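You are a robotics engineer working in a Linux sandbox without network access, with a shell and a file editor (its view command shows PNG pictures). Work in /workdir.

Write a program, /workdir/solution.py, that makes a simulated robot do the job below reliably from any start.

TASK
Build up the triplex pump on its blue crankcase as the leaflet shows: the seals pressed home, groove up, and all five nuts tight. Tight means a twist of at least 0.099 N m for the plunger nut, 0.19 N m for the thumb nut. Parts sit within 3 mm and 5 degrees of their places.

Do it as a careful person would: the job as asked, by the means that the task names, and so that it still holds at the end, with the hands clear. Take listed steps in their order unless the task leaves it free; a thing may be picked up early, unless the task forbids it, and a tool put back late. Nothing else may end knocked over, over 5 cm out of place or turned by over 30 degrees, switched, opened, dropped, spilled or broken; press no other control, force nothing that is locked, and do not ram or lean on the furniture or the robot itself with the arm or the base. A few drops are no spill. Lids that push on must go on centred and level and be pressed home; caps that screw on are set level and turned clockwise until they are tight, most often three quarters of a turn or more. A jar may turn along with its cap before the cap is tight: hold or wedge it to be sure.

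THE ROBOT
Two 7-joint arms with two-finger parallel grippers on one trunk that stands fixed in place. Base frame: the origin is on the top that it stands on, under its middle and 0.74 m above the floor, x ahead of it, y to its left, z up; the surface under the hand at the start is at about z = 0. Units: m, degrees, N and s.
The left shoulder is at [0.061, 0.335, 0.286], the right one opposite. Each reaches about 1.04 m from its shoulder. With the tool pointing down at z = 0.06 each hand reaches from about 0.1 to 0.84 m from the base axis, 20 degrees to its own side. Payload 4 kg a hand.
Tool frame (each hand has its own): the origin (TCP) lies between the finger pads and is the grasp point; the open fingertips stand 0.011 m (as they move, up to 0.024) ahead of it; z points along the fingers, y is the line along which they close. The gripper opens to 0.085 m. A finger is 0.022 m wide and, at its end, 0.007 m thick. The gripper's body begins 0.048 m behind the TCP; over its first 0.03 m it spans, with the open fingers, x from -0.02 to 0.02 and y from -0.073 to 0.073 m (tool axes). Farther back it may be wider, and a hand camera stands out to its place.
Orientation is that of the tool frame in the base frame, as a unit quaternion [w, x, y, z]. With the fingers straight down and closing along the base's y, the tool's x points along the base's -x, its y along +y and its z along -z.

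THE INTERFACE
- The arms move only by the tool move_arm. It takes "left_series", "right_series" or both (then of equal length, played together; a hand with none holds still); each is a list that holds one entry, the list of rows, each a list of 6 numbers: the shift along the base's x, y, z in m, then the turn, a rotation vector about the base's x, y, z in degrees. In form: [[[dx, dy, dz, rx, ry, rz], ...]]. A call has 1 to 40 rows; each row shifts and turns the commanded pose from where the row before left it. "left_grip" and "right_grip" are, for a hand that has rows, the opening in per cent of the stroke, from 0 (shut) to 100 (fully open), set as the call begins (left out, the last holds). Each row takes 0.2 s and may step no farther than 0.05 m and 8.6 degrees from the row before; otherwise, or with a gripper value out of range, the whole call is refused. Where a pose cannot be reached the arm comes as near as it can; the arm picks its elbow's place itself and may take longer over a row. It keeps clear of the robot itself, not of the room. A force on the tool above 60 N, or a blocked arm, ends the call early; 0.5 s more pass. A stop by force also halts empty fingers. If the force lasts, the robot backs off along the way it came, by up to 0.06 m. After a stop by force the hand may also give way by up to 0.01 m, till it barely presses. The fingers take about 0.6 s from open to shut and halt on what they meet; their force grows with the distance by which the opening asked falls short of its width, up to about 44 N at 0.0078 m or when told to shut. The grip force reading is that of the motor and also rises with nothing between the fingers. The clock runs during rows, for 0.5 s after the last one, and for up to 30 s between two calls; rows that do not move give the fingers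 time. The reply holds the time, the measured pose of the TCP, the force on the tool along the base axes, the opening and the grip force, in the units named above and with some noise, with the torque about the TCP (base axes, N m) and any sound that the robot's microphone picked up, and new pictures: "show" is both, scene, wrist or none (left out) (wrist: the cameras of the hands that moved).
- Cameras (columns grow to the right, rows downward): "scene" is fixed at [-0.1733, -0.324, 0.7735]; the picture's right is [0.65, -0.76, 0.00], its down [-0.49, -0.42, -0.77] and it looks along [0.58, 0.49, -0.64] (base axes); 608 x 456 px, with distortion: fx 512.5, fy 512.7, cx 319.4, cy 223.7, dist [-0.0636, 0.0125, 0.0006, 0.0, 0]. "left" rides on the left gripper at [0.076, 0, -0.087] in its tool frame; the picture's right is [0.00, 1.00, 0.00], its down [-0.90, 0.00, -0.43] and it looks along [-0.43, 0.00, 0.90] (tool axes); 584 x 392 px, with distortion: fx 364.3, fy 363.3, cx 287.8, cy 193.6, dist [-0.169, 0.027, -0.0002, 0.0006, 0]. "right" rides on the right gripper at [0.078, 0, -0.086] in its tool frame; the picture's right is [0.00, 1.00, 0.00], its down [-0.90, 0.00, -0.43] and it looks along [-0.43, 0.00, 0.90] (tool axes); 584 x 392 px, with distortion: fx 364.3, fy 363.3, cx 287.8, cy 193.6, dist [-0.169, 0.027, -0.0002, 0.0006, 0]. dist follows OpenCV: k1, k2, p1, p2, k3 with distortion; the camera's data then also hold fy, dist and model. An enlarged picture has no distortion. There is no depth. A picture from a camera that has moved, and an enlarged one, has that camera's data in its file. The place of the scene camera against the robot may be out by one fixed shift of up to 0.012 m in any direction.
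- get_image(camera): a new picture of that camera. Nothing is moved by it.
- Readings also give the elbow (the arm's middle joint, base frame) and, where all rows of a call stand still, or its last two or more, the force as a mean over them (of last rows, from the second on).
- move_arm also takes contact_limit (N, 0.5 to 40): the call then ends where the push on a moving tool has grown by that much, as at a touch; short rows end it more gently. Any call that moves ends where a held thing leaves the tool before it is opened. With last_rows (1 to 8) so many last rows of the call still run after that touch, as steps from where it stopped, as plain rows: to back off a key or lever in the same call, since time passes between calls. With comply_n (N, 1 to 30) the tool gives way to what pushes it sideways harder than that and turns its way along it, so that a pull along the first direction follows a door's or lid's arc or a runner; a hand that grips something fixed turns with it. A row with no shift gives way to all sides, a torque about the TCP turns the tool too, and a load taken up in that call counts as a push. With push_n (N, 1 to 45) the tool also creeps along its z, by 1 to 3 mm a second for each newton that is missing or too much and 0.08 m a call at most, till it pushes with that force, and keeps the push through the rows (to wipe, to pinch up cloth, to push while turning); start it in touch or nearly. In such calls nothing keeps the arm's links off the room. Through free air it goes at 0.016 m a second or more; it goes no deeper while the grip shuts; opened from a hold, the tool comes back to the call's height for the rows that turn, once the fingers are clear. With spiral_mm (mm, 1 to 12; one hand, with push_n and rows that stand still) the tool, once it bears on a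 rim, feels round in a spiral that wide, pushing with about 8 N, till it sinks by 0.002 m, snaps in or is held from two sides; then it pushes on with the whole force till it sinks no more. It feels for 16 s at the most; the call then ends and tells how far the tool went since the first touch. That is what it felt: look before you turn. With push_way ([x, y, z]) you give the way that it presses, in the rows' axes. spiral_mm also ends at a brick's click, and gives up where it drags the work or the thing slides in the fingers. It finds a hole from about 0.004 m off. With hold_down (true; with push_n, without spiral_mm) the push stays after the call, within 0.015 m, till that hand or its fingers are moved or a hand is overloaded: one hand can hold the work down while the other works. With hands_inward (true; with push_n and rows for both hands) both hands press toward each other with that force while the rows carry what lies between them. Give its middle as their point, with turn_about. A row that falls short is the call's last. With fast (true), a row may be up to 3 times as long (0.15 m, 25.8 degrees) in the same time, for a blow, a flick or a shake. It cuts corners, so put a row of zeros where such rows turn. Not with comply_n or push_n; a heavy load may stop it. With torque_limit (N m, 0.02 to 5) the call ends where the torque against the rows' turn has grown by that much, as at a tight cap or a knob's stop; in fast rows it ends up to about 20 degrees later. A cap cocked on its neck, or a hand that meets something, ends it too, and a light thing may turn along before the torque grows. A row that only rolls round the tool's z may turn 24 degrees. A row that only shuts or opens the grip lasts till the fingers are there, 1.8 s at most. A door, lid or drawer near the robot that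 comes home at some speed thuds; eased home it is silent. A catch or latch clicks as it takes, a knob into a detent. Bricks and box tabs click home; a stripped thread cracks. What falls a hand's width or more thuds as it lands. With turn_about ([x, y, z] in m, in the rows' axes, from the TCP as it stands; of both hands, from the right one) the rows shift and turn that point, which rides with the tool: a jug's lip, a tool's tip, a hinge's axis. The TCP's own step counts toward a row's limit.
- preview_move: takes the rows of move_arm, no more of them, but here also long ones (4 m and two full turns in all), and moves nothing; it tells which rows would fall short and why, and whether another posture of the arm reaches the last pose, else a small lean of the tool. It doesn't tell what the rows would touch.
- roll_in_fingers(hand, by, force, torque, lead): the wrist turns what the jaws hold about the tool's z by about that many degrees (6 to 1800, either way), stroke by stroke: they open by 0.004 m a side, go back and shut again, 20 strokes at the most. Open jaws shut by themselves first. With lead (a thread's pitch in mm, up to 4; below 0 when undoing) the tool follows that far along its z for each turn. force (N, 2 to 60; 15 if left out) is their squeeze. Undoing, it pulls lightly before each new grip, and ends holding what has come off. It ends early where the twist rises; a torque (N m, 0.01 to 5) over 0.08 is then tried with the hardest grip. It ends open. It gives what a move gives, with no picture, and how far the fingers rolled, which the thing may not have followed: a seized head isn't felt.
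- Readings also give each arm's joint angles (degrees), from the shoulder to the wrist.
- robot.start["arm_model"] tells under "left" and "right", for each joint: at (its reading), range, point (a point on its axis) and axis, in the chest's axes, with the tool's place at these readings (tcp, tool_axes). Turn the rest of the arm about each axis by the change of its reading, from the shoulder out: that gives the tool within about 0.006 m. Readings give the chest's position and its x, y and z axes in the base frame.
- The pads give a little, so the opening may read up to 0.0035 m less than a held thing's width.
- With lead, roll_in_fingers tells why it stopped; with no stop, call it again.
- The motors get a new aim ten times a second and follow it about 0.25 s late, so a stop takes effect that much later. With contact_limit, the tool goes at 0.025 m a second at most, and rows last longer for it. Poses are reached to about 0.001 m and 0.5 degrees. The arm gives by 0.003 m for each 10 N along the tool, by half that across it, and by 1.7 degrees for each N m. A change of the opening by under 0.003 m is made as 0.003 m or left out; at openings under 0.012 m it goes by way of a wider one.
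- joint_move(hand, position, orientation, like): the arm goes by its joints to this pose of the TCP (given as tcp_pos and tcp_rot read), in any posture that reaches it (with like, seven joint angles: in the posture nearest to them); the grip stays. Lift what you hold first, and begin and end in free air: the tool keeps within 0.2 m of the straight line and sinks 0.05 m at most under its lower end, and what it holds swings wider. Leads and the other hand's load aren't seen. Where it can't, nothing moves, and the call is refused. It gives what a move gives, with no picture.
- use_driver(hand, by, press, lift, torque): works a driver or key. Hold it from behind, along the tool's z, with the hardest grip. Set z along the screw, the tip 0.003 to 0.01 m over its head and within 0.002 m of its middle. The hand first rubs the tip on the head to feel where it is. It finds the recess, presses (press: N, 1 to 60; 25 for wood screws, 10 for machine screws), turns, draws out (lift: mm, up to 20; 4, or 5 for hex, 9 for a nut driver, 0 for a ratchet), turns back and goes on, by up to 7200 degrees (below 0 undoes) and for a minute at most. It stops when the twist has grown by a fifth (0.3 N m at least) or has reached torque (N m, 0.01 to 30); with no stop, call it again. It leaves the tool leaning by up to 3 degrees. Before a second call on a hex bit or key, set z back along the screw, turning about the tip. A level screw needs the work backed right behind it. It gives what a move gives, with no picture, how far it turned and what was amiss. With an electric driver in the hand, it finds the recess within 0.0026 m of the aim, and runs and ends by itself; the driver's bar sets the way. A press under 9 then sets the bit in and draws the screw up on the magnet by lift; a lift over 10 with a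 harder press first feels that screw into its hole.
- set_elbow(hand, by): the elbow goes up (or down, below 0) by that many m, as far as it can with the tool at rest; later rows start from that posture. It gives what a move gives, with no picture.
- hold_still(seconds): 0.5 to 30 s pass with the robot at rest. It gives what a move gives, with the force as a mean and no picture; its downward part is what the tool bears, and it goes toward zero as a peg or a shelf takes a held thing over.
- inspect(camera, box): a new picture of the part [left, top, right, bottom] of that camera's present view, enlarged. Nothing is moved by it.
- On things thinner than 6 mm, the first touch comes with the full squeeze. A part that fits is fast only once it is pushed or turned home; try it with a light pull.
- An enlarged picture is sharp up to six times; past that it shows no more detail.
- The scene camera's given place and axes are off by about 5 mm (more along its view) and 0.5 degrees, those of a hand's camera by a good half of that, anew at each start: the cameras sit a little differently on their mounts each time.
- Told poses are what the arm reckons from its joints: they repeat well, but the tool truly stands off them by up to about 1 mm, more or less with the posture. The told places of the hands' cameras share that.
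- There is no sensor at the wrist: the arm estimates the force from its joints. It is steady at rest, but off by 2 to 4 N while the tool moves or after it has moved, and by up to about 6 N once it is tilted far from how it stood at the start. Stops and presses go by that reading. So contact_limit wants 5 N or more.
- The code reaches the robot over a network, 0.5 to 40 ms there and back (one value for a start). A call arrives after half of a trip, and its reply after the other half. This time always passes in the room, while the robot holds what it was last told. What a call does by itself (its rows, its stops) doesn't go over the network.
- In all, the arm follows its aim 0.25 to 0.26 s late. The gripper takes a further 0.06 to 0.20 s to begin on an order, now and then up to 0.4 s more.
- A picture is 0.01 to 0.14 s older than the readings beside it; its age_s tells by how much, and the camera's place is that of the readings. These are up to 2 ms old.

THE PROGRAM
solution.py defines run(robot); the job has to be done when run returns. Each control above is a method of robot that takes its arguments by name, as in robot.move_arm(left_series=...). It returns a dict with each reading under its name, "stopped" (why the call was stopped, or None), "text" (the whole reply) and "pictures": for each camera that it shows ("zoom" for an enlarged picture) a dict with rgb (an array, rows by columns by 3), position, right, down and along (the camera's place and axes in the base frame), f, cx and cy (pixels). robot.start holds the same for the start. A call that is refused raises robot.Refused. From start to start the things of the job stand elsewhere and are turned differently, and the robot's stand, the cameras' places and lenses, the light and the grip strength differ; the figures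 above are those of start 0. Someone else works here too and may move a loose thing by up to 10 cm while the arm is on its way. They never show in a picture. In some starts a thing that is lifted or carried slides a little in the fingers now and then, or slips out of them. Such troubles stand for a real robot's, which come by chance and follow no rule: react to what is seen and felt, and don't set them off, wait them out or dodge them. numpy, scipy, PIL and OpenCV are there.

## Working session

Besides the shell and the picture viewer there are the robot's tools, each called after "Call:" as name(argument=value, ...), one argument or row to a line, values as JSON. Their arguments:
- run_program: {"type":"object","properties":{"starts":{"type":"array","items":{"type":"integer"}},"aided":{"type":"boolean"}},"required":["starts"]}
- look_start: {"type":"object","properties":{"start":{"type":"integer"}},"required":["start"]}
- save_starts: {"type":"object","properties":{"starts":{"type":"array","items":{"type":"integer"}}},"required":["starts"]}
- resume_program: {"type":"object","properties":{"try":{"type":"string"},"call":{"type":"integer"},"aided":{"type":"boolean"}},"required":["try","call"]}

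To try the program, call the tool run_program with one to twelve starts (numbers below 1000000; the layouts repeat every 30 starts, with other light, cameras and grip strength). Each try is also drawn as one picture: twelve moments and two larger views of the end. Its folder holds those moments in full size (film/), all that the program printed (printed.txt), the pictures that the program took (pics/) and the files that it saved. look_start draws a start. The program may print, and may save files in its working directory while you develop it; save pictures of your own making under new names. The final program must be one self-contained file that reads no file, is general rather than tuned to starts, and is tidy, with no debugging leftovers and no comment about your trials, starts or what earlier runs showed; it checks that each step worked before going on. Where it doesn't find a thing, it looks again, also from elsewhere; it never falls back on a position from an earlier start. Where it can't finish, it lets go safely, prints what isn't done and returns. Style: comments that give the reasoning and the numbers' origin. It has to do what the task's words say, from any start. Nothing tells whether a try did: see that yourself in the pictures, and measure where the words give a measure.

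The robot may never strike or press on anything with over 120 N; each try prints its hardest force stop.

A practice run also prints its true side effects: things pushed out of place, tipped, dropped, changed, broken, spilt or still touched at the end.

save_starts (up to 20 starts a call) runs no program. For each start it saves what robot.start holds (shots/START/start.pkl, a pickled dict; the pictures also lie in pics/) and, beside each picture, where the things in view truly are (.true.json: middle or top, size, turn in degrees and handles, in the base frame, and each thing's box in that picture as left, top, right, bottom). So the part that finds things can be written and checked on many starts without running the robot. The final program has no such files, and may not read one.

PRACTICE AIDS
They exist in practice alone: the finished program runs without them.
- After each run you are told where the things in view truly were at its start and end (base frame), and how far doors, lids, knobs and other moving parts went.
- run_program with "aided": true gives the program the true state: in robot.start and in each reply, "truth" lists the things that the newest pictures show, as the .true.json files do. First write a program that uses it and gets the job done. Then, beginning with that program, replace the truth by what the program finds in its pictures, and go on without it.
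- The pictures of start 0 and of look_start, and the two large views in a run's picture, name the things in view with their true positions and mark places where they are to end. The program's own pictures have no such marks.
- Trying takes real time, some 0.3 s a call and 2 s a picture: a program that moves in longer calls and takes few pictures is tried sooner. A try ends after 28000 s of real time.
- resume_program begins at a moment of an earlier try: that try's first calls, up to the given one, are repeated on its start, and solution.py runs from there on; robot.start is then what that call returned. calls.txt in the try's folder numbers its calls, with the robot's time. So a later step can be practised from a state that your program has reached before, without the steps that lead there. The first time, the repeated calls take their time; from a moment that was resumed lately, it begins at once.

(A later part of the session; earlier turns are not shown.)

Call:
run_program(
  starts=[15,18,19,21,23,26,29,22,44,34,38,57],
  aided=true,
)

```text
start 15: the program ran to its end; ended at 2226 s after 416 calls; force stops 0; side effects: none; picture: runs/021_start15/film.png
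truly, at the start (base frame, m): ceramic plunger middle [0.244, 0.22, 0.02], turned 32.0 degrees; brass ring middle [0.486, 0.24, 0.005], turned -57.0 degrees; ceramic plunger middle [0.203, 0.474, 0.02], turned -44.0 degrees; brass ring middle [0.199, 0.121, 0.005], turned -177.0 degrees; ceramic plunger middle [0.167, 0.342, 0.02], turned 33.0 degrees; brass ring middle [0.249, -0.121, 0.005], turned 150.0 degrees; pump manifold middle [0.459, -0.055, 0.028], turned 107.0 degrees; plunger nut middle [0.162, 0.02, 0.007], turned 173.0 degrees; plunger seal middle [0.476, 0.125, 0.005], turned -38.0 degrees; plunger nut middle [0.386, 0.353, 0.007], turned 28.0 degrees; plunger seal middle [0.296, 0.013, 0.005], turned 51.0 degrees; plunger nut middle [0.286, 0.355, 0.007], turned 161.0 degrees; plunger seal middle [0.326, -0.077, 0.005], turned 115.0 degrees; thumb nut middle [0.502, 0.072, 0.007], turned 15.0 degrees; thumb nut middle [0.399, 0.398, 0.007], turned -153.0 degrees; leaflet middle [0.629, 0.17, 0.133], turned -90.0 degrees
truly, at the end (base frame, m): brass ring middle [0.36, 0.169, 0.053], turned -106.0 degrees; brass ring middle [0.36, 0.209, 0.053], turned 154.0 degrees; brass ring middle [0.361, 0.13, 0.053], turned 132.0 degrees; pump manifold middle [0.36, 0.17, 0.086], turned 90.0 degrees; thumb nut middle [0.36, 0.248, 0.116], turned 64.0 degrees; thumb nut middle [0.36, 0.092, 0.116], turned 88.0 degrees; leaflet middle [0.629, 0.17, 0.133], turned -90.0 degrees

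start 18: the program ran to its end; ended at 1916 s after 448 calls; force stops 0; side effects: none; picture: runs/021_start18/film.png
truly, at the start (base frame, m): ceramic plunger middle [0.23, 0.238, 0.02], turned -147.0 degrees; ceramic plunger middle [0.442, 0.106, 0.02], turned 22.0 degrees; brass ring middle [0.415, 0.27, 0.005], turned -165.0 degrees; ceramic plunger middle [0.179, 0.225, 0.02], turned 144.0 degrees; brass ring middle [0.125, -0.015, 0.005], turned 117.0 degrees; pump manifold middle [0.291, 0.031, 0.028], turned -161.0 degrees; plunger nut middle [0.219, 0.149, 0.007], turned 50.0 degrees; plunger seal middle [0.305, 0.396, 0.005], turned 38.0 degrees; plunger nut middle [0.175, 0.395, 0.007], turned 124.0 degrees; plunger seal middle [0.104, 0.223, 0.005], turned 178.0 degrees; plunger nut middle [0.252, 0.404, 0.007], turned -65.0 degrees; plunger seal middle [0.494, -0.029, 0.005], turned -57.0 degrees; thumb nut middle [0.367, 0.393, 0.007], turned -38.0 degrees; thumb nut middle [0.392, 0.197, 0.007], turned 78.0 degrees; leaflet middle [0.579, 0.22, 0.133], turned -90.0 degrees; push pin middle [0.297, -0.185, 0.016], turned -90.0 degrees
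truly, at the end (base frame, m): brass ring middle [0.31, 0.259, 0.053], turned -21.0 degrees; brass ring middle [0.31, 0.179, 0.053], turned 137.0 degrees; brass ring middle [0.31, 0.219, 0.053], turned 27.0 degrees; pump manifold middle [0.31, 0.22, 0.086], turned 90.0 degrees; thumb nut middle [0.31, 0.142, 0.116], turned 162.0 degrees; thumb nut middle [0.31, 0.298, 0.116], turned -30.0 degrees; leaflet middle [0.579, 0.22, 0.133], turned -90.0 degrees

start 19: the program ran to its end; ended at 1929 s after 365 calls; force stops 0; side effects: none; picture: runs/021_start19/film.png
truly, at the start (base frame, m): ceramic plunger middle [0.234, 0.543, 0.02], turned 127.0 degrees; brass ring middle [0.118, 0.177, 0.005], turned 106.0 degrees; ceramic plunger middle [0.462, 0.187, 0.02], turned -130.0 degrees; brass ring middle [0.236, 0.096, 0.005], turned 127.0 degrees; ceramic plunger middle [0.381, 0.501, 0.02], turned -178.0 degrees; brass ring middle [0.41, 0.035, 0.005], turned -7.0 degrees; pump manifold middle [0.232, 0.256, 0.028], turned -69.0 degrees; plunger nut middle [0.374, 0.536, 0.007], turned -71.0 degrees; plunger seal middle [0.483, 0.342, 0.005], turned -133.0 degrees; plunger nut middle [0.299, 0.474, 0.007], turned 28.0 degrees; plunger seal middle [0.159, 0.071, 0.005], turned -46.0 degrees; plunger nut middle [0.384, 0.381, 0.007], turned 117.0 degrees; plunger seal middle [0.457, -0.076, 0.005], turned -64.0 degrees; thumb nut middle [0.236, 0.422, 0.007], turned 153.0 degrees; thumb nut middle [0.38, 0.606, 0.007], turned -171.0 degrees; leaflet middle [0.619, 0.239, 0.133], turned -90.0 degrees
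truly, at the end (base frame, m): brass ring middle [0.361, 0.26, 0.053], turned 76.0 degrees; brass ring middle [0.36, 0.219, 0.053], turned 97.0 degrees; brass ring middle [0.36, 0.179, 0.053], turned -57.0 degrees; pump manifold middle [0.36, 0.22, 0.086], turned -90.0 degrees; thumb nut middle [0.36, 0.298, 0.116], turned 14.0 degrees; thumb nut middle [0.36, 0.142, 0.116], turned 39.0 degrees; leaflet middle [0.619, 0.239, 0.133], turned -90.0 degrees

start 21: the program ran to its end; ended at 1608 s after 343 calls; force stops 0; side effects: none; picture: runs/021_start21/film.png
truly, at the start (base frame, m): ceramic plunger middle [0.481, 0.149, 0.02], turned 19.0 degrees; brass ring middle [0.203, -0.092, 0.005], turned -72.0 degrees; ceramic plunger middle [0.192, 0.264, 0.02], turned -55.0 degrees; brass ring middle [0.377, -0.01, 0.005], turned -57.0 degrees; ceramic plunger middle [0.329, 0.3, 0.02], turned 66.0 degrees; brass ring middle [0.192, 0.108, 0.005], turned -76.0 degrees; pump manifold middle [0.529, -0.11, 0.028], turned 164.0 degrees; plunger nut middle [0.267, 0.109, 0.007], turned 26.0 degrees; plunger seal middle [0.477, 0.041, 0.005], turned 105.0 degrees; plunger nut middle [0.381, 0.348, 0.007], turned 174.0 degrees; plunger seal middle [0.33, -0.1, 0.005], turned -21.0 degrees; plunger nut middle [0.392, 0.398, 0.007], turned -103.0 degrees; plunger seal middle [0.273, -0.033, 0.005], turned 114.0 degrees; thumb nut middle [0.466, 0.395, 0.007], turned 122.0 degrees; thumb nut middle [0.268, 0.532, 0.007], turned 132.0 degrees; leaflet middle [0.629, 0.17, 0.133], turned -90.0 degrees
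truly, at the end (base frame, m): brass ring middle [0.36, 0.17, 0.053], turned -92.0 degrees; brass ring middle [0.36, 0.129, 0.053], turned -98.0 degrees; brass ring middle [0.361, 0.21, 0.053], turned -106.0 degrees; pump manifold middle [0.36, 0.17, 0.086], turned 90.0 degrees; thumb nut middle [0.36, 0.092, 0.116], turned -2.0 degrees; thumb nut middle [0.36, 0.248, 0.116], turned -8.0 degrees; leaflet middle [0.629, 0.17, 0.133], turned -90.0 degrees

start 23: the program ran to its end; ended at 1672 s after 383 calls; force stops 0; side effects: none; picture: runs/021_start23/film.png
truly, at the start (base frame, m): ceramic plunger middle [0.472, 0.234, 0.02], turned -31.0 degrees; brass ring middle [0.206, 0.343, 0.005], turned -112.0 degrees; ceramic plunger middle [0.244, 0.24, 0.02], turned -161.0 degrees; brass ring middle [0.24, -0.077, 0.005], turned -78.0 degrees; ceramic plunger middle [0.256, 0.308, 0.02], turned 54.0 degrees; brass ring middle [0.469, 0.17, 0.005], turned -74.0 degrees; pump manifold middle [0.423, -0.06, 0.028], turned -99.0 degrees; plunger nut middle [0.347, 0.451, 0.007], turned -15.0 degrees; plunger seal middle [0.546, -0.076, 0.005], turned -135.0 degrees; plunger nut middle [0.321, 0.394, 0.007], turned -69.0 degrees; plunger seal middle [0.166, 0.183, 0.005], turned -161.0 degrees; plunger nut middle [0.496, 0.489, 0.007], turned -76.0 degrees; plunger seal middle [0.261, 0.083, 0.005], turned 83.0 degrees; thumb nut middle [0.35, 0.335, 0.007], turned 107.0 degrees; thumb nut middle [0.449, 0.372, 0.007], turned 4.0 degrees; leaflet middle [0.62, 0.202, 0.133], turned -93.0 degrees
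truly, at the end (base frame, m): brass ring middle [0.361, 0.209, 0.053], turned 137.0 degrees; brass ring middle [0.36, 0.13, 0.053], turned -99.0 degrees; brass ring middle [0.36, 0.169, 0.053], turned 72.0 degrees; pump manifold middle [0.36, 0.17, 0.086], turned -90.0 degrees; thumb nut middle [0.36, 0.248, 0.116], turned -94.0 degrees; thumb nut middle [0.36, 0.092, 0.116], turned -118.0 degrees; leaflet middle [0.62, 0.202, 0.133], turned -93.0 degrees

start 26: the program ran to its end; ended at 1905 s after 452 calls; force stops 0; side effects: none; picture: runs/021_start26/film.png
truly, at the start (base frame, m): ceramic plunger middle [0.146, 0.363, 0.02], turned -45.0 degrees; brass ring middle [0.118, 0.182, 0.005], turned -123.0 degrees; ceramic plunger middle [0.333, 0.04, 0.02], turned -118.0 degrees; brass ring middle [0.206, 0.135, 0.005], turned 119.0 degrees; ceramic plunger middle [0.491, 0.203, 0.02], turned 50.0 degrees; brass ring middle [0.375, -0.059, 0.005], turned -173.0 degrees; pump manifold middle [0.159, -0.099, 0.028], turned 34.0 degrees; plunger nut middle [0.464, 0.292, 0.007], turned 173.0 degrees; plunger seal middle [0.521, 0.06, 0.005], turned 76.0 degrees; plunger nut middle [0.212, 0.246, 0.007], turned 105.0 degrees; plunger seal middle [0.491, -0.112, 0.005], turned -117.0 degrees; plunger nut middle [0.228, 0.295, 0.007], turned -104.0 degrees; plunger seal middle [0.226, 0.035, 0.005], turned -72.0 degrees; thumb nut middle [0.41, 0.594, 0.007], turned -57.0 degrees; thumb nut middle [0.179, 0.287, 0.007], turned -11.0 degrees; leaflet middle [0.622, 0.319, 0.133], turned -88.0 degrees
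truly, at the end (base frame, m): brass ring middle [0.36, 0.259, 0.053], turned -168.0 degrees; brass ring middle [0.36, 0.22, 0.053], turned 48.0 degrees; brass ring middle [0.36, 0.18, 0.053], turned 147.0 degrees; pump manifold middle [0.36, 0.22, 0.086], turned 90.0 degrees; thumb nut middle [0.36, 0.142, 0.116], turned 143.0 degrees; thumb nut middle [0.36, 0.298, 0.116], turned 16.0 degrees; leaflet middle [0.622, 0.319, 0.133], turned -88.0 degrees

start 29: the program ran to its end; ended at 1689 s after 358 calls; force stops 0; side effects: none; picture: runs/021_start29/film.png
truly, at the start (base frame, m): ceramic plunger middle [0.18, -0.05, 0.02], turned -139.0 degrees; brass ring middle [0.272, -0.234, 0.005], turned 26.0 degrees; ceramic plunger middle [0.104, -0.049, 0.02], turned -118.0 degrees; brass ring middle [0.525, -0.551, 0.005], turned -60.0 degrees; ceramic plunger middle [0.147, -0.226, 0.02], turned 159.0 degrees; brass ring middle [0.316, -0.397, 0.005], turned -159.0 degrees; pump manifold middle [0.608, -0.377, 0.028], turned -69.0 degrees; plunger nut middle [0.251, -0.062, 0.007], turned -104.0 degrees; plunger seal middle [0.395, -0.494, 0.005], turned 21.0 degrees; plunger seal middle [0.565, -0.171, 0.005], turned -148.0 degrees; plunger nut middle [0.209, -0.091, 0.007], turned 84.0 degrees; plunger seal middle [0.5, -0.128, 0.005], turned -153.0 degrees; thumb nut middle [0.608, -0.212, 0.007], turned 171.0 degrees; thumb nut middle [0.208, 0.067, 0.007], turned 72.0 degrees; leaflet middle [0.62, -0.021, 0.133], turned -45.0 degrees
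truly, at the end (base frame, m): brass ring middle [0.447, -0.219, 0.053], turned -75.0 degrees; brass ring middle [0.418, -0.191, 0.053], turned 167.0 degrees; pump manifold middle [0.418, -0.191, 0.086], turned -45.0 degrees; plunger seal middle [0.446, -0.219, 0.062], turned 167.0 degrees; plunger seal middle [0.389, -0.163, 0.062], turned 120.0 degrees; thumb nut middle [0.362, -0.136, 0.116], turned 104.0 degrees; thumb nut middle [0.472, -0.246, 0.116], turned -62.0 degrees; leaflet middle [0.62, -0.021, 0.133], turned -45.0 degrees

start 22: the program ran to its end; ended at 1668 s after 370 calls; force stops 0; side effects: none; picture: runs/021_start22/film.png
truly, at the start (base frame, m): ceramic plunger middle [0.228, 0.01, 0.02], turned 35.0 degrees; brass ring middle [0.319, -0.253, 0.005], turned 91.0 degrees; ceramic plunger middle [0.43, -0.046, 0.02], turned -119.0 degrees; brass ring middle [0.454, -0.443, 0.005], turned -158.0 degrees; ceramic plunger middle [0.108, -0.217, 0.02], turned 2.0 degrees; brass ring middle [0.617, -0.217, 0.005], turned -167.0 degrees; pump manifold middle [0.593, -0.407, 0.028], turned 119.0 degrees; plunger nut middle [0.35, -0.296, 0.007], turned 105.0 degrees; plunger seal middle [0.242, -0.267, 0.005], turned -107.0 degrees; plunger nut middle [0.436, -0.104, 0.007], turned 139.0 degrees; plunger seal middle [0.321, -0.37, 0.005], turned 145.0 degrees; plunger nut middle [0.264, -0.21, 0.007], turned -10.0 degrees; plunger seal middle [0.435, -0.358, 0.005], turned 32.0 degrees; thumb nut middle [0.207, -0.165, 0.007], turned 99.0 degrees; thumb nut middle [0.504, -0.13, 0.007], turned -160.0 degrees; leaflet middle [0.607, -0.001, 0.133], turned -45.0 degrees
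truly, at the end (base frame, m): brass ring middle [0.389, -0.163, 0.053], turned 27.0 degrees; ceramic plunger middle [0.417, -0.191, 0.068], turned 146.0 degrees; brass ring middle [0.446, -0.22, 0.053], turned 178.0 degrees; brass ring middle [0.418, -0.191, 0.053], turned 148.0 degrees; pump manifold middle [0.417, -0.191, 0.086], turned 135.0 degrees; plunger nut middle [0.389, -0.163, 0.094], turned 40.0 degrees; plunger seal middle [0.445, -0.219, 0.062], turned -53.0 degrees; thumb nut middle [0.362, -0.136, 0.116], turned -25.0 degrees; thumb nut middle [0.472, -0.246, 0.116], turned 103.0 degrees; leaflet middle [0.607, -0.001, 0.133], turned -45.0 degrees

start 44: the program ran to its end; ended at 2116 s after 409 calls; force stops 0; side effects: none; picture: runs/021_start44/film.png
truly, at the start (base frame, m): ceramic plunger middle [0.305, 0.341, 0.02], turned -82.0 degrees; brass ring middle [0.471, 0.101, 0.005], turned 129.0 degrees; ceramic plunger middle [0.487, 0.219, 0.02], turned -29.0 degrees; brass ring middle [0.279, -0.102, 0.005], turned -30.0 degrees; ceramic plunger middle [0.465, 0.151, 0.02], turned -110.0 degrees; brass ring middle [0.267, 0.018, 0.005], turned -15.0 degrees; pump manifold middle [0.462, -0.069, 0.028], turned -108.0 degrees; plunger nut middle [0.436, 0.374, 0.007], turned -71.0 degrees; plunger seal middle [0.36, -0.165, 0.005], turned 116.0 degrees; plunger nut middle [0.15, 0.156, 0.007], turned 102.0 degrees; plunger seal middle [0.148, 0.019, 0.005], turned 171.0 degrees; plunger nut middle [0.285, 0.235, 0.007], turned -139.0 degrees; plunger seal middle [0.36, -0.062, 0.005], turned 134.0 degrees; thumb nut middle [0.264, 0.364, 0.007], turned -3.0 degrees; thumb nut middle [0.255, 0.281, 0.007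], turned -163.0 degrees; leaflet middle [0.63, 0.206, 0.133], turned -91.0 degrees
truly, at the end (base frame, m): brass ring middle [0.36, 0.17, 0.053], turned 69.0 degrees; brass ring middle [0.361, 0.13, 0.053], turned -61.0 degrees; brass ring middle [0.361, 0.21, 0.053], turned -5.0 degrees; pump manifold middle [0.361, 0.17, 0.086], turned -90.0 degrees; thumb nut middle [0.36, 0.092, 0.116], turned -132.0 degrees; thumb nut middle [0.36, 0.248, 0.116], turned 21.0 degrees; leaflet middle [0.63, 0.206, 0.133], turned -91.0 degrees

start 34: the program ran to its end; ended at 1953 s after 496 calls; force stops 0; side effects: none; picture: runs/021_start34/film.png
truly, at the start (base frame, m): ceramic plunger middle [0.171, -0.36, 0.02], turned -25.0 degrees; brass ring middle [0.598, -0.273, 0.005], turned -108.0 degrees; ceramic plunger middle [0.269, -0.155, 0.02], turned 111.0 degrees; brass ring middle [0.477, -0.517, 0.005], turned -90.0 degrees; ceramic plunger middle [0.299, 0.056, 0.02], turned -75.0 degrees; brass ring middle [0.215, -0.319, 0.005], turned 0.0 degrees; pump manifold middle [0.676, -0.395, 0.028], turned -49.0 degrees; plunger nut middle [0.35, -0.464, 0.007], turned -121.0 degrees; plunger seal middle [0.293, -0.353, 0.005], turned 113.0 degrees; plunger nut middle [0.294, -0.08, 0.007], turned 130.0 degrees; plunger seal middle [0.426, -0.459, 0.005], turned -59.0 degrees; plunger nut middle [0.35, -0.363, 0.007], turned 173.0 degrees; plunger seal middle [0.448, -0.133, 0.005], turned -32.0 degrees; thumb nut middle [0.034, -0.163, 0.007], turned -20.0 degrees; leaflet middle [0.607, -0.072, 0.133], turned -45.0 degrees
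truly, at the end (base frame, m): brass ring middle [0.418, -0.261, 0.053], turned -133.0 degrees; brass ring middle [0.445, -0.29, 0.053], turned -117.0 degrees; pump manifold middle [0.417, -0.262, 0.086], turned -45.0 degrees; thumb nut middle [0.362, -0.206, 0.116], turned -137.0 degrees; thumb nut middle [0.472, -0.317, 0.116], turned 66.0 degrees; leaflet middle [0.607, -0.072, 0.133], turned -45.0 degrees

start 38: the program ran to its end; ended at 1599 s after 333 calls; force stops 0; side effects: none; picture: runs/021_start38/film.png
truly, at the start (base frame, m): ceramic plunger middle [0.566, -0.35, 0.02], turned 115.0 degrees; brass ring middle [0.722, -0.368, 0.005], turned 17.0 degrees; ceramic plunger middle [0.306, -0.026, 0.02], turned 39.0 degrees; brass ring middle [0.275, -0.393, 0.005], turned -131.0 degrees; ceramic plunger middle [0.311, -0.233, 0.02], turned 116.0 degrees; brass ring middle [0.384, -0.37, 0.005], turned -165.0 degrees; pump manifold middle [0.524, -0.139, 0.028], turned -60.0 degrees; plunger nut middle [0.248, -0.221, 0.007], turned 13.0 degrees; plunger seal middle [0.698, -0.415, 0.005], turned -135.0 degrees; plunger nut middle [0.398, -0.006, 0.007], turned -118.0 degrees; plunger seal middle [0.609, -0.459, 0.005], turned 14.0 degrees; plunger nut middle [0.375, 0.127, 0.007], turned -137.0 degrees; plunger seal middle [0.495, -0.346, 0.005], turned -46.0 degrees; thumb nut middle [0.225, -0.088, 0.007], turned -154.0 degrees; thumb nut middle [0.356, -0.277, 0.007], turned 48.0 degrees; leaflet middle [0.607, -0.001, 0.133], turned -45.0 degrees
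truly, at the end (base frame, m): ceramic plunger middle [0.417, -0.191, 0.068], turned 69.0 degrees; brass ring middle [0.418, -0.191, 0.053], turned -88.0 degrees; pump manifold middle [0.417, -0.19, 0.086], turned -45.0 degrees; plunger seal middle [0.389, -0.163, 0.062], turned -120.0 degrees; plunger seal middle [0.446, -0.219, 0.062], turned -21.0 degrees; plunger seal middle [0.417, -0.191, 0.062], turned -40.0 degrees; thumb nut middle [0.472, -0.246, 0.116], turned 79.0 degrees; thumb nut middle [0.362, -0.136, 0.116], turned 101.0 degrees; leaflet middle [0.607, -0.001, 0.133], turned -45.0 degrees

start 57: the program ran to its end; ended at 2191 s after 422 calls; force stops 0; side effects: none; picture: runs/021_start57/film.png
truly, at the start (base frame, m): ceramic plunger middle [0.554, -0.28, 0.02], turned -100.0 degrees; brass ring middle [0.312, -0.236, 0.005], turned 159.0 degrees; ceramic plunger middle [0.276, -0.265, 0.02], turned 135.0 degrees; brass ring middle [0.503, -0.353, 0.005], turned 170.0 degrees; ceramic plunger middle [0.182, 0.027, 0.02], turned -60.0 degrees; brass ring middle [0.625, -0.44, 0.005], turned -48.0 degrees; pump manifold middle [0.672, -0.329, 0.028], turned -14.0 degrees; plunger nut middle [0.224, -0.19, 0.007], turned 70.0 degrees; plunger seal middle [0.29, -0.36, 0.005], turned 59.0 degrees; plunger nut middle [0.456, -0.387, 0.007], turned 55.0 degrees; plunger seal middle [0.325, -0.397, 0.005], turned -137.0 degrees; plunger nut middle [0.161, -0.115, 0.007], turned 12.0 degrees; plunger seal middle [0.394, -0.316, 0.005], turned -172.0 degrees; thumb nut middle [0.243, -0.127, 0.007], turned -122.0 degrees; thumb nut middle [0.141, -0.315, 0.007], turned -66.0 degrees; leaflet middle [0.607, -0.001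, 0.133], turned -45.0 degrees
truly, at the end (base frame, m): brass ring middle [0.418, -0.191, 0.053], turned 175.0 degrees; brass ring middle [0.446, -0.219, 0.053], turned -84.0 degrees; pump manifold middle [0.418, -0.191, 0.086], turned -45.0 degrees; thumb nut middle [0.472, -0.246, 0.116], turned 143.0 degrees; thumb nut middle [0.362, -0.136, 0.116], turned -170.0 degrees; leaflet middle [0.607, -0.001, 0.133], turned -45.0 degrees
```

```bash
cd /workdir; python3 dev/sum.py '021_*' 2>&1 | grep -v '^  roll' | cut -c1-200
```

```text
== 021_start15 left The pump is built. real 2451 from 14:02:04
  off seat: {}
  seen 1.5 1.8 1.4 1.9 1.9 1.4 1.1 1.3 1.1 1.9 1.3 1.7 1.2 2.0 1.6
  low 1.1 1.0 0.7 1.6 1.5 1.5 0.2 0.5 0.2 1.6 1.8 1.7 0.2 1.1 0.1 | press 24None 36None tipssnap 24None 36None tipssnap 24None 36None tipssnap
  picks 21 relays 5 unwinds 5 elbows 0 strays 0 slid
   169 TROUBLE the fingers did not close on the plunger nut
== 021_start18 left The pump is built. real 2134 from 14:01:58
  off seat: {}
  seen 1.8 1.2 0.8 0.8 0.7 0.9 37.8(-0.57) 0.8 1.0 0.8 1.2 1.2 1.5 0.0 1.6 1.2
  low 0.3 -0.0 0.4 0.2 1.2 1.3 -0.3 -0.3 -0.4 0.4 1.0 0.8 -0.6 -0.1 -0.1 | press 24snap 24snap 24snap
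  picks 24 relays 8 unwinds 15 elbows 1 strays 0 slid
   217 TROUBLE the fingers did not close on the brass ring
== 021_start19 left The pump is built. real 2159 from 14:02:45
  off seat: {}
  seen 1.6 0.9 0.9 0.8 1.3 1.2 0.6 0.7 -0.5 1.3 1.3 1.0 -0.0 1.4 1.8
  low 0.6 0.6 0.8 1.3 1.3 1.4 0.3 0.2 0.3 1.5 1.4 1.2 0.1 0.3 -0.5 | press 24None 36None tipssnap 24snap 24snap
  picks 18 relays 3 unwinds 4 elbows 2 strays 0 slid
== 021_start21 left The pump is built. real 1808 from 14:02:57
  off seat: {}
  seen 1.8 1.4 2.3 1.6 1.6 1.9 1.6 1.3 1.1 1.6 1.6 1.8 0.9 1.6 1.8
  low 1.0 0.3 1.1 1.0 1.2 1.2 0.3 0.3 0.6 1.4 1.6 1.6 0.0 0.9 0.9 | press 24snap 24snap 24snap
  picks 18 relays 2 unwinds 4 elbows 0 strays 0 slid
   297 TROUBLE the fingers did not close on the thumb nut
== 021_start22 right The pump is built. real 1924 from 14:01:22
  off seat: {}
  seen 1.7 0.7 0.8 1.2 1.2 0.8 0.8 0.2 0.7 1.6 1.1 1.0 0.3 1.5 1.3
  low 0.6 0.9 0.8 1.2 1.3 1.4 0.7 0.9 0.6 1.6 1.6 1.5 -0.6 -0.2 0.2 | press 24snap 24snap 24snap
  picks 20 relays 5 unwinds 4 elbows 1 strays 0 slid
== 021_start23 left The pump is built. real 1889 from 14:02:07
  off seat: {}
  seen 1.5 1.5 1.4 1.4 1.5 2.1 37.9(-0.56) 0.8 38.4(-0.60) 1.6 1.1 1.4 1.7 1.9 0.7 1.5 1.9
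  low 0.7 1.1 0.7 1.1 1.2 1.4 0.3 0.5 0.3 1.3 1.6 1.3 0.2 0.4 0.4 | press 24snap 24snap 24snap
  picks 21 relays 4 unwinds 3 elbows 1 strays 0 slid
   168 TROUBLE the part slipped from the fingers
   196 TROUBLE the part slipped from the fingers
   {'heard: thud'}
== 021_start26 left The pump is built. real 2125 from 14:01:26
  off seat: {}
  seen 1.5 1.6 1.2 2.2 1.8 1.9 1.7 2.3 1.2 2.3 2.5 2.0 0.6 2.8 1.7
  low 0.9 1.1 0.9 1.4 1.3 1.1 0.6 0.7 0.5 36.8 2.8 2.1 1.9 0.7 0.7 0.5 | press 24None 36None tipssnap 24None 36None tipssnap 24snap
  picks 25 relays 8 unwinds 6 elbows 5 strays 1 slid seal [ [-5.9334  0.8688 -4.5992] 1.3 seal [-[ 0.6892 -0.1693 -3.0986] 0.1
   109 TROUBLE the part slipped from the fingers
   396 TROUBLE the part slipped from the fingers
   {'heard: thud'}
== 021_start29 right The pump is built. real 1920 from 14:01:26
  off seat: {}
  seen 0.8 0.4 0.5 0.6 0.8 1.0 -0.5 0.0 0.4 0.4 1.2 -2.0(0.11) 0.8 -0.5 1.0 1.1
  low 1.0 0.8 1.3 1.4 1.4 1.4 0.2 0.5 0.5 1.4 2.0 1.6 0.2 0.7 0.2 | press 24snap 24snap 24snap
  picks 19 relays 3 unwinds 2 elbows 2 strays 0 slid
   257 TROUBLE the fingers did not close on the seal
== 021_start34 right The pump is built. real 2173 from 14:02:50
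  off seat: {}
  seen -0.5 -0.1 -0.4 -0.1 0.1 0.6 0.3 -0.9 -1.1 -0.4 -0.3 0.3 -1.1 -0.4 1.1
  low 1.3 1.3 1.1 1.3 1.4 1.4 0.9 0.7 0.8 1.8 1.7 2.0 0.4 1.3 0.7 | press 24snap 24snap 24snap
  picks 29 relays 10 unwinds 10 elbows 2 strays 1 slid plunger[-1.2762 -0.4673 -4.3753] 0.9
   135 TROUBLE the fingers did not close on the plunger nut
   326 TROUBLE the part slipped from the fingers
   425 TROUBLE the part slipped from the fingers
   452 TROUBLE the part slipped from the fingers
== 021_start38 right The pump is built. real 1813 from 14:02:06
  off seat: {}
  seen 0.5 1.0 1.2 1.0 0.5 0.8 1.1 0.5 0.9 1.0 0.9 1.3 -0.3 1.2 1.3
  low 0.7 0.6 1.1 0.9 1.1 0.8 0.6 0.5 0.6 1.9 1.5 1.3 0.8 0.4 0.4 | press 24snap 24snap 24snap
  picks 17 relays 2 unwinds 2 elbows 2 strays 0 slid
== 021_start44 left The pump is built. real 2403 from 14:01:23
  off seat: {}
  seen 1.2 1.5 1.6 1.4 1.5 1.9 -0.2 0.8 0.0 1.6 1.5 1.8 -0.1 1.6 2.2
  low 0.9 0.9 1.1 1.2 1.2 1.4 0.4 1.2 0.4 1.9 1.8 2.3 0.7 0.4 0.3 | press 24None 36None tipssnap 24None 36None tipssnap 24snap
  picks 20 relays 5 unwinds 7 elbows 1 strays 0 slid
   169    REFUSED joint_move it found no way there; nothing moved
== 021_start57 right The pump is built. real 2416 from 14:02:53
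  off seat: {}
  seen 0.9 0.2 0.3 0.0 0.3 0.7 -0.6 -0.2 -0.6 0.8 0.2 0.3 -0.8 0.7 0.5
  low 1.0 1.0 0.9 1.7 1.5 1.0 0.7 0.1 0.8 1.4 1.9 1.7 0.4 0.6 1.2 | press 24None 36None tipssnap 24None 36None tipssnap 24None 36None tipssnap
  picks 21 relays 6 unwinds 8 elbows 3 strays 0 slid
```

```bash
cd /workdir && cat build.sh && wc -l src/* && grep -n "print(" src/*.py
```

```text
#!/bin/bash
cd /workdir; cat src/[0-9]*.py > sol.py; cat sol.py $1 > solution.py; python3 -c "import ast;ast.parse(open('solution.py').read())"
  155 src/10_base.py
   73 src/20_view.py
   96 src/25_edges.py
   71 src/30_case.py
  172 src/40_parts.py
  107 src/45_shape.py
  194 src/50_space.py
  167 src/60_arm.py
  141 src/65_grip.py
  270 src/70_work.py
  213 src/80_job.py
 1659 total
src/45_shape.py:105:    print('identify', kind.name, *[f"{p.tip}/{wrap(p.yaw):.0f}:{v - blemishes(view, p):.0f}/{v / s if s else 999:.0f}~{blemishes(view, p):.0f}" for v, s, p in fits])
src/70_work.py:75:            print('SHORT', arm.p - pose.p)
src/70_work.py:111:        print('case', score, case.p, case.yaw, arm.mount * 1000, share)
src/70_work.py:146:                    print('stray', stray.place, stray.score)
src/70_work.py:194:                print('pick', kind.name, part.place, part.tip, round(part.yaw), 'pose', pose.yaw, pose.lean)
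src/70_work.py:220:        print('hold', hold.kind.name, hold.centre * 1000, round(hold.lean, 1), 'slid', (seen.centre - hold.centre) * 1000, round(seen.lean - hold.lean, 1), 'share', round(share, 2))
src/70_work.py:263:        print('set down', part.place, part.tip, round(part.yaw), 'lean', pose.lean, (arm.p - pose.p) * 1000)
src/80_job.py:33:        print('refit', self.case.p, self.case.yaw, self.along, self.across)
src/80_job.py:64:        print('seen', seat.kind.name, seat.x, off * 1000, f"{fit.votes:.0f} {fit.share:.2f}")
src/80_job.py:90:            print('lowered', seat.kind.name, seat.x, 'high', round((self.height_held(seat) - (THREADS[seat.kind].travel if seat.kind in THREADS else 0)) * 1000, 1))
src/80_job.py:102:                print('pressed', force, arm.reply.get('heard'))
src/80_job.py:108:            print('pressed tips', arm.reply.get('heard'))
src/80_job.py:131:                    print('screwed', high / PITCH)
src/80_job.py:186:                print('TROUBLE', error)
src/80_job.py:210:        print("The pump is built.")
src/80_job.py:212:        print(f"Stopped: {trouble}. Not fitted: {', '.join(seat.kind.name for seat in to_do)}.")
```

```bash
cd /workdir && cat src/10_base.py src/20_view.py src/25_edges.py
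```

```text
"""Builds up the triplex pump in the leaflet's order: plungers, plunger nuts, brass rings,
seals, manifold, thumb nuts.

Everything is found with the hand cameras. They are first calibrated on the bolted-down
crankcase; each part is then located just before it is gripped, measured again in the fingers,
led home by touch, and checked on its seat. Lengths are in metres, angles in degrees.
"""
import re
from collections import namedtuple
from contextlib import suppress
from functools import lru_cache
from itertools import islice

import cv2
import numpy as np
from scipy.spatial import cKDTree
from scipy.spatial.transform import Rotation

# ---------------------------------------------------------------------------------------------
# The pump. Sizes were measured on the parts with calibrated pictures and by touch.
# Crankcase frame: origin on the bench under the middle rod, x along the row of rods, z up.

DECK_Z = 0.048                    # the grey deck that plungers and rings stand on
DECK_HALF = (0.0895, 0.0256)
PLATE_Z = 0.006                   # the dark plate that is bolted to the bench
PLATE_HALF = (0.121, 0.0627)
ROD_XS, ROD_TOP = (-0.04, 0.0, 0.04), 0.098
STUD_XS, STUD_TOP = (-0.078, 0.078), 0.1225
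ROD_RADIUS = 0.0039               # rods and studs are both M8
ROD_END_RADIUS = 0.0029           # the flat inside the chamfer of their ends
BOSS_RADIUS, BOSS_Z = 0.010, 0.058
PITCH = 0.00125

# ---------------------------------------------------------------------------------------------
# The robot. Link lengths are those of its arm model.

UPPER_ARM, FOREARM, WRIST_TO_TCP = 0.4208, 0.3143, 0.3095
SHOULDERS = {"left": np.array([0.06, 0.33, 0.2858]), "right": np.array([0.06, -0.33, 0.2858])}
STROKE = 0.085
CAMERA_IN_TOOL = np.array([0.077, 0.0, -0.0865])
CAMERA_SLANT = 25.7               # between the camera's axis and the tool's z


class Trouble(Exception):
    """A step did not work out; the message says which and how."""


# ---------------------------------------------------------------------------------------------
# Geometry

def about(axis, degrees):
    """Matrix of a turn about the x, y or z axis."""
    c, s = np.cos(np.radians(degrees)), np.sin(np.radians(degrees))
    i, j = {"x": (1, 2), "y": (2, 0), "z": (0, 1)}[axis]
    matrix = np.eye(3)
    matrix[i, i], matrix[i, j], matrix[j, i], matrix[j, j] = c, -s, s, c
    return matrix


def wrap(degrees, period=360.0):
    return (degrees + period / 2) % period - period / 2


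def bearing(vector):
    return float(np.degrees(np.arctan2(vector[1], vector[0])))


def unit(vectors):
    return vectors / np.maximum(np.linalg.norm(vectors, axis=-1, keepdims=True), 1e-12)


def up(height):
    return np.array([0.0, 0.0, height])


def turn_between(start, end):
    """Rotation vector (degrees, base axes) that leads from one orientation to another."""
    return Rotation.from_matrix(end @ start.T).as_rotvec(degrees=True)


class Pose:
    """A pose of the tool. With no lean it points straight down and its camera looks toward
    `yaw`; a positive lean swings the fingertips that way, about the line the jaws close along."""

    def __init__(self, position, yaw, lean=0.0):
        self.p, self.yaw, self.lean = np.array(position, float), float(yaw), float(lean)
        self.R = about("z", yaw) @ about("y", -lean) @ np.diag([-1.0, 1.0, -1.0])

    def moved(self, shift):
        return Pose(self.p + shift, self.yaw, self.lean)

    def at_height(self, z):
        return self.moved(up(z - self.p[2]))

    def backed(self, distance):
        return self.moved(-distance * self.R[:, 2])

    @staticmethod
    def nearest_to(position, axes):
        """The pose that leaves out the little sideways tilt which measured axes have."""
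        yaw = bearing(axes[:, 1]) - 90
        ahead = axes[:, 2] @ about("z", yaw)
        return Pose(position, yaw, bearing([-ahead[2], ahead[0]]))

    @staticmethod
    def viewing(point, yaw, lean, distance):
        """The pose whose camera has `point` in the middle of its picture."""
        pose = Pose(point, yaw, lean)
        sight = about("y", -CAMERA_SLANT)[:, 2]
        return pose.moved(-pose.R @ (CAMERA_IN_TOOL + distance * sight))


class Frame:
    """Where an upright thing stands: the middle of its foot, and its turn."""

    def __init__(self, position, yaw=0.0):
        self.p, self.yaw = np.array(position, float), float(yaw)
        self.R = about("z", yaw)

    def to_base(self, points):
        return np.asarray(points, float) @ self.R.T + self.p

    def from_base(self, points):
        return (np.asarray(points, float) - self.p) @ self.R


def posture(side, pose):
    """Joint angles for a pose with the elbow straight up, or None if the arm is too short."""
    wrist = pose.p - WRIST_TO_TCP * pose.R[:, 2] - SHOULDERS[side]
    cosine = (wrist @ wrist - UPPER_ARM ** 2 - FOREARM ** 2) / (2 * UPPER_ARM * FOREARM)
    if abs(cosine) > 1:
        return None
    elbow = np.arccos(cosine)
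    shoulder = (np.arctan2(np.hypot(wrist[0], wrist[1]), wrist[2])
                - np.arctan2(FOREARM * np.sin(elbow), UPPER_ARM + FOREARM * cosine))
    forearm = about("z", bearing(wrist)) @ about("y", np.degrees(shoulder + elbow))
    rest = forearm.T @ pose.R @ np.diag([-1.0, -1.0, 1.0])
    mirror = 1 if side == "left" else -1
    return np.array([-mirror * bearing(wrist), np.degrees(shoulder), 0.0, np.degrees(elbow),
                     mirror * bearing(rest[:, 2]), np.degrees(np.arccos(np.clip(rest[2, 2], -1, 1))),
                     mirror * bearing([-rest[2, 0], rest[2, 1]])])


def in_reach(side, pose, slack=0.0):
    """Whether all joints keep a margin to their ends. The margins are widest where the arm
    would be near stretched, lean over backward, swing its elbow to spare the trunk or the wrist,
    or have the wrist so straight that it flips; poses that are only passed through may use up
    `slack` times a part of them."""
    q = posture(side, pose)
    if q is None:
        return False
    straightest = 10 + 20 * abs(np.sin(np.radians(q[4])))
    low = np.array([-160, -12, 0, 22, -110, straightest, -155]) - slack * np.array([5, 15, 0, 6, 30, 6, 12])
    high = np.array([97, 110, 0, 142.5, 110, 110, 155]) + slack * np.array([5, 0, 0, 1, 30, 4, 12])
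    return bool(np.all((low <= q) & (q <= high)))

# ---------------------------------------------------------------------------------------------
# Pictures

FAINTEST_EDGE = 3.0               # contrast per pixel; the cameras' grain stays below it


class View:
    """A picture and its camera. `mount` corrects the camera's told place: a shift and a small
    rotation vector (radians), both in the camera's own axes."""

    def __init__(self, picture, mount=np.zeros(6)):
        self.rgb = picture["rgb"]
        self.size = np.array(self.rgb.shape[1::-1])
        self.focal = np.array([picture["f"], picture.get("fy", picture["f"])])
        self.centre = np.array([picture["cx"], picture["cy"]])
        self.dist = np.array(picture.get("dist", np.zeros(5)), float)
        self.told_eye = np.array(picture["position"], float)
        self.told_axes = np.column_stack([picture["right"], picture["down"], picture["along"]])
        self.set_mount(mount)
        self.hidden = np.zeros(self.rgb.shape[:2], bool)
        # The square root evens out edge contrast between shadow and highlight.
        self.soft = cv2.GaussianBlur(np.sqrt(self.rgb.astype(np.float32) * 255), (0, 0), 0.8)

    def set_mount(self, mount):
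        self.eye = self.told_eye + self.told_axes @ mount[:3]
        self.axes = self.told_axes @ Rotation.from_rotvec(mount[3:]).as_matrix()

    def project(self, points):
        local = (np.asarray(points, float) - self.eye) @ self.axes
        depth = np.maximum(local[..., 2], 1e-4)
        x, y = local[..., 0] / depth, local[..., 1] / depth
        k1, k2, p1, p2, _ = self.dist
        r2 = np.minimum(x * x + y * y, 2.0)       # the lens model folds back far outside the picture
        gain = 1 + k1 * r2 + k2 * r2 * r2
        bent = np.stack([x * gain + 2 * p1 * x * y + p2 * (r2 + 2 * x * x),
                         y * gain + p1 * (r2 + 2 * y * y) + 2 * p2 * x * y], axis=-1)
        return bent * self.focal + self.centre

    def on_plane(self, pixels, z):
        """The points at height z that these pixels look at."""
        flat = (np.asarray(pixels, float).reshape(-1, 1, 2) - self.centre) / self.focal
        flat = cv2.undistortPoints(flat, np.eye(3), self.dist).reshape(-1, 2)
        rays = np.column_stack([flat, np.ones(len(flat))]) @ self.axes.T
        return self.eye + rays * ((z - self.eye[2]) / np.minimum(rays[:, 2:], -1e-3))

    def hide(self, points):
        """Marks the convex body with these corners as being in the way."""
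        hull = cv2.convexHull(np.clip(self.project(points), -4000, 4000).astype(np.int32))
        self.hidden |= cv2.fillConvexPoly(np.zeros(self.hidden.shape, np.uint8), hull, 1) > 0

    def inside(self, pixels, margin=0):
        return np.all((pixels >= margin) & (pixels <= self.size - 1 - margin), axis=-1)

    def scale(self, point):
        """Pixels per metre at a point."""
        return self.focal[0] / max((np.asarray(point) - self.eye) @ self.axes[:, 2], 1e-3)

    def box_around(self, point, radius):
        """The picture-shaped box that holds a ball; it is enlarged six times at most."""
        half = np.clip(radius * self.scale(point) / self.size[1], 1 / 12, 0.5) * self.size
        middle = np.clip(self.project(point), half, self.size - half)
        return [int(round(v)) for v in (*(middle - half), *(middle + half))]


def sample(image, pixels):
    """Values of an image at pixels (any shape by 2); 0 outside."""
    flat = np.asarray(pixels, np.float32).reshape(-1, 2)
    padded = np.pad(flat, ((0, -len(flat) % 1024), (0, 0))).reshape(-1, 1024, 2)
    if not len(flat):
        return np.zeros(pixels.shape[:-1] + image.shape[2:])
    values = cv2.remap(image, padded[..., 0], padded[..., 1], cv2.INTER_LINEAR)
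    return values.reshape(-1, *image.shape[2:])[:len(flat)].reshape(pixels.shape[:-1] + image.shape[2:])


# An outline is an array (n, 2, 3): points on a thing's edges, each with a second point a hair
# further along the same edge, so that moving and projecting it also gives the edge's direction.

def segment(start, end, count):
    start, end = np.array(start, float), np.array(end, float)
    points = start + ((np.arange(count) + 0.5) / count)[:, None] * (end - start)
    return np.stack([points, points + 1e-4 * unit(end - start)], axis=1)


def circle(x, z, radius, count, middle=0.0, span=360.0):
    """A level circle about (x, 0, z), or the arc of it that is centred on the bearing `middle`."""
    angles = np.radians(middle + span * ((np.arange(count) + 0.5) / count - 0.5))[:, None] + [0, 0.01]
    return np.stack([x + radius * np.cos(angles), radius * np.sin(angles), z + 0 * angles], axis=-1)


def rectangle(half, z, count):
    corners = [(half[0] * i, half[1] * j, z) for i, j in ((1, 1), (-1, 1), (-1, -1), (1, -1))]
    return np.vstack([segment(corners[k - 1], corners[k], count if k % 2 else count // 2) for k in range(4)])


def flanks(eye, x, radius, low, high, count):
    """The two lines along which an upright cylinder at (x, 0) is seen to end."""
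    toward = eye[:2] - [x, 0]
    spread = np.degrees(np.arccos(min(1.0, radius / np.linalg.norm(toward))))
    feet = circle(x, 0, radius, 2, bearing(toward), 4 * spread)[:, 0]
    return np.vstack([segment(foot + up(low), foot + up(high), count) for foot in feet])


def edge_profiles(view, outline, reach):
    """Pixels of an outline, their normals, and the contrast at each half pixel along those."""
    ends = view.project(outline)
    pixels, along = ends[:, 0], unit(ends[:, 1] - ends[:, 0])
    normals = along[:, ::-1] * [-1, 1]
    steps = np.arange(-reach - 1, reach + 1.01, 0.5)
    lines = pixels[:, None] + steps[:, None] * normals[:, None]
    colours = np.mean([sample(view.soft, lines + k * along[:, None]) for k in (-1.5, 0, 1.5)], axis=0)
    contrast = np.linalg.norm(colours[:, 2:] - colours[:, :-2], axis=-1)
    return pixels, normals, steps[1:-1], contrast * view.inside(pixels, reach + 3)[:, None]


def nearest_edges(view, outline, reach):
    """For each point of an outline: the edge that best combines strength with nearness, its
    normal, and whether it stands out of the grain."""
    pixels, normals, steps, contrast = edge_profiles(view, outline, reach)
    inner = contrast[:, 1:-1]
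    peaks = inner * (inner >= contrast[:, :-2]) * (inner > contrast[:, 2:])
    best = (peaks * np.exp(-(steps[1:-1] / reach) ** 2)).argmax(axis=1)
    rows = np.arange(len(best))
    before, at, after = (contrast[rows, best + k] for k in range(3))
    offsets = steps[best + 1] + 0.25 * (before - after) / np.minimum(before - 2 * at + after, -1e-6)
    found = peaks[rows, best] > FAINTEST_EDGE
    return pixels + (offsets * found)[:, None] * normals, normals, found


def best_shift(view, outline, shifts, cap=3 * FAINTEST_EDGE, reach=1.0):
    """The one of many shifts that lays an outline within `reach` pixels of the most edges.
    Contrast counts only up to a cap, so that many faint edges outweigh a few glaring ones."""
    ends = view.project(outline)
    normals = reach * unit(ends[:, 1] - ends[:, 0])[:, ::-1] * [-1, 1]
    pixels = view.project(outline[:, 0] + shifts[:, None])
    contrast = np.linalg.norm(sample(view.soft, pixels + normals) - sample(view.soft, pixels - normals), axis=-1)
    scores = np.mean(np.tanh(contrast / (cap * reach)) * view.inside(pixels, 2), axis=1)
    return shifts[scores.argmax()], float(scores.max())


def grid(step, *reaches):
    """All shifts of up to so much along x, y and, if it is given, z."""
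    ticks = [np.arange(-round(reach / step), round(reach / step) + 1) * step for reach in (*reaches, 0)[:3]]
    return np.stack(np.meshgrid(*ticks), axis=-1).reshape(-1, 3)


def fit_edges(model, start, spread, reaches, expected=None):
    """Adjusts the unknowns x until the outlines lie on the pictures' edges. `model(x)` lists
    pairs of view and outline; `spread` is how far each unknown may be from `expected`; edges are
    sought within each of `reaches` (pixels) in turn. Returns x and the share of points that fit."""
    x, spread = np.array(start, float), np.array(spread, float)
    expected = x.copy() if expected is None else expected

    def pixels(values):
        return np.vstack([view.project(outline[:, 0]) for view, outline in model(values)])

    for reach in reaches:
        edges, normals, found = map(np.concatenate, zip(*(nearest_edges(*pair, reach) for pair in model(x))))
        now = pixels(x)
        misses = np.sum((now - edges) * normals, axis=1)
        slopes = np.column_stack([np.sum((pixels(x + nudge) - now) * normals, axis=1) / 0.01
                                  for nudge in np.diag(0.01 * spread)])
        tolerance, step = max(0.3, reach / 4), np.zeros(len(x))
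        for _ in range(8):                        # Cauchy weights let stray edges go
            weights = found / (9 * (tolerance ** 2 + (misses + slopes @ step) ** 2))
            step = -np.linalg.solve(slopes.T @ (slopes * weights[:, None]) + np.eye(len(x)),
                                    slopes.T @ (weights * misses) + (x - expected) / spread)
        x = x + step * spread
    return x, float(np.mean(found & (np.abs(misses + slopes @ step) < max(0.7, reach / 2))))
```

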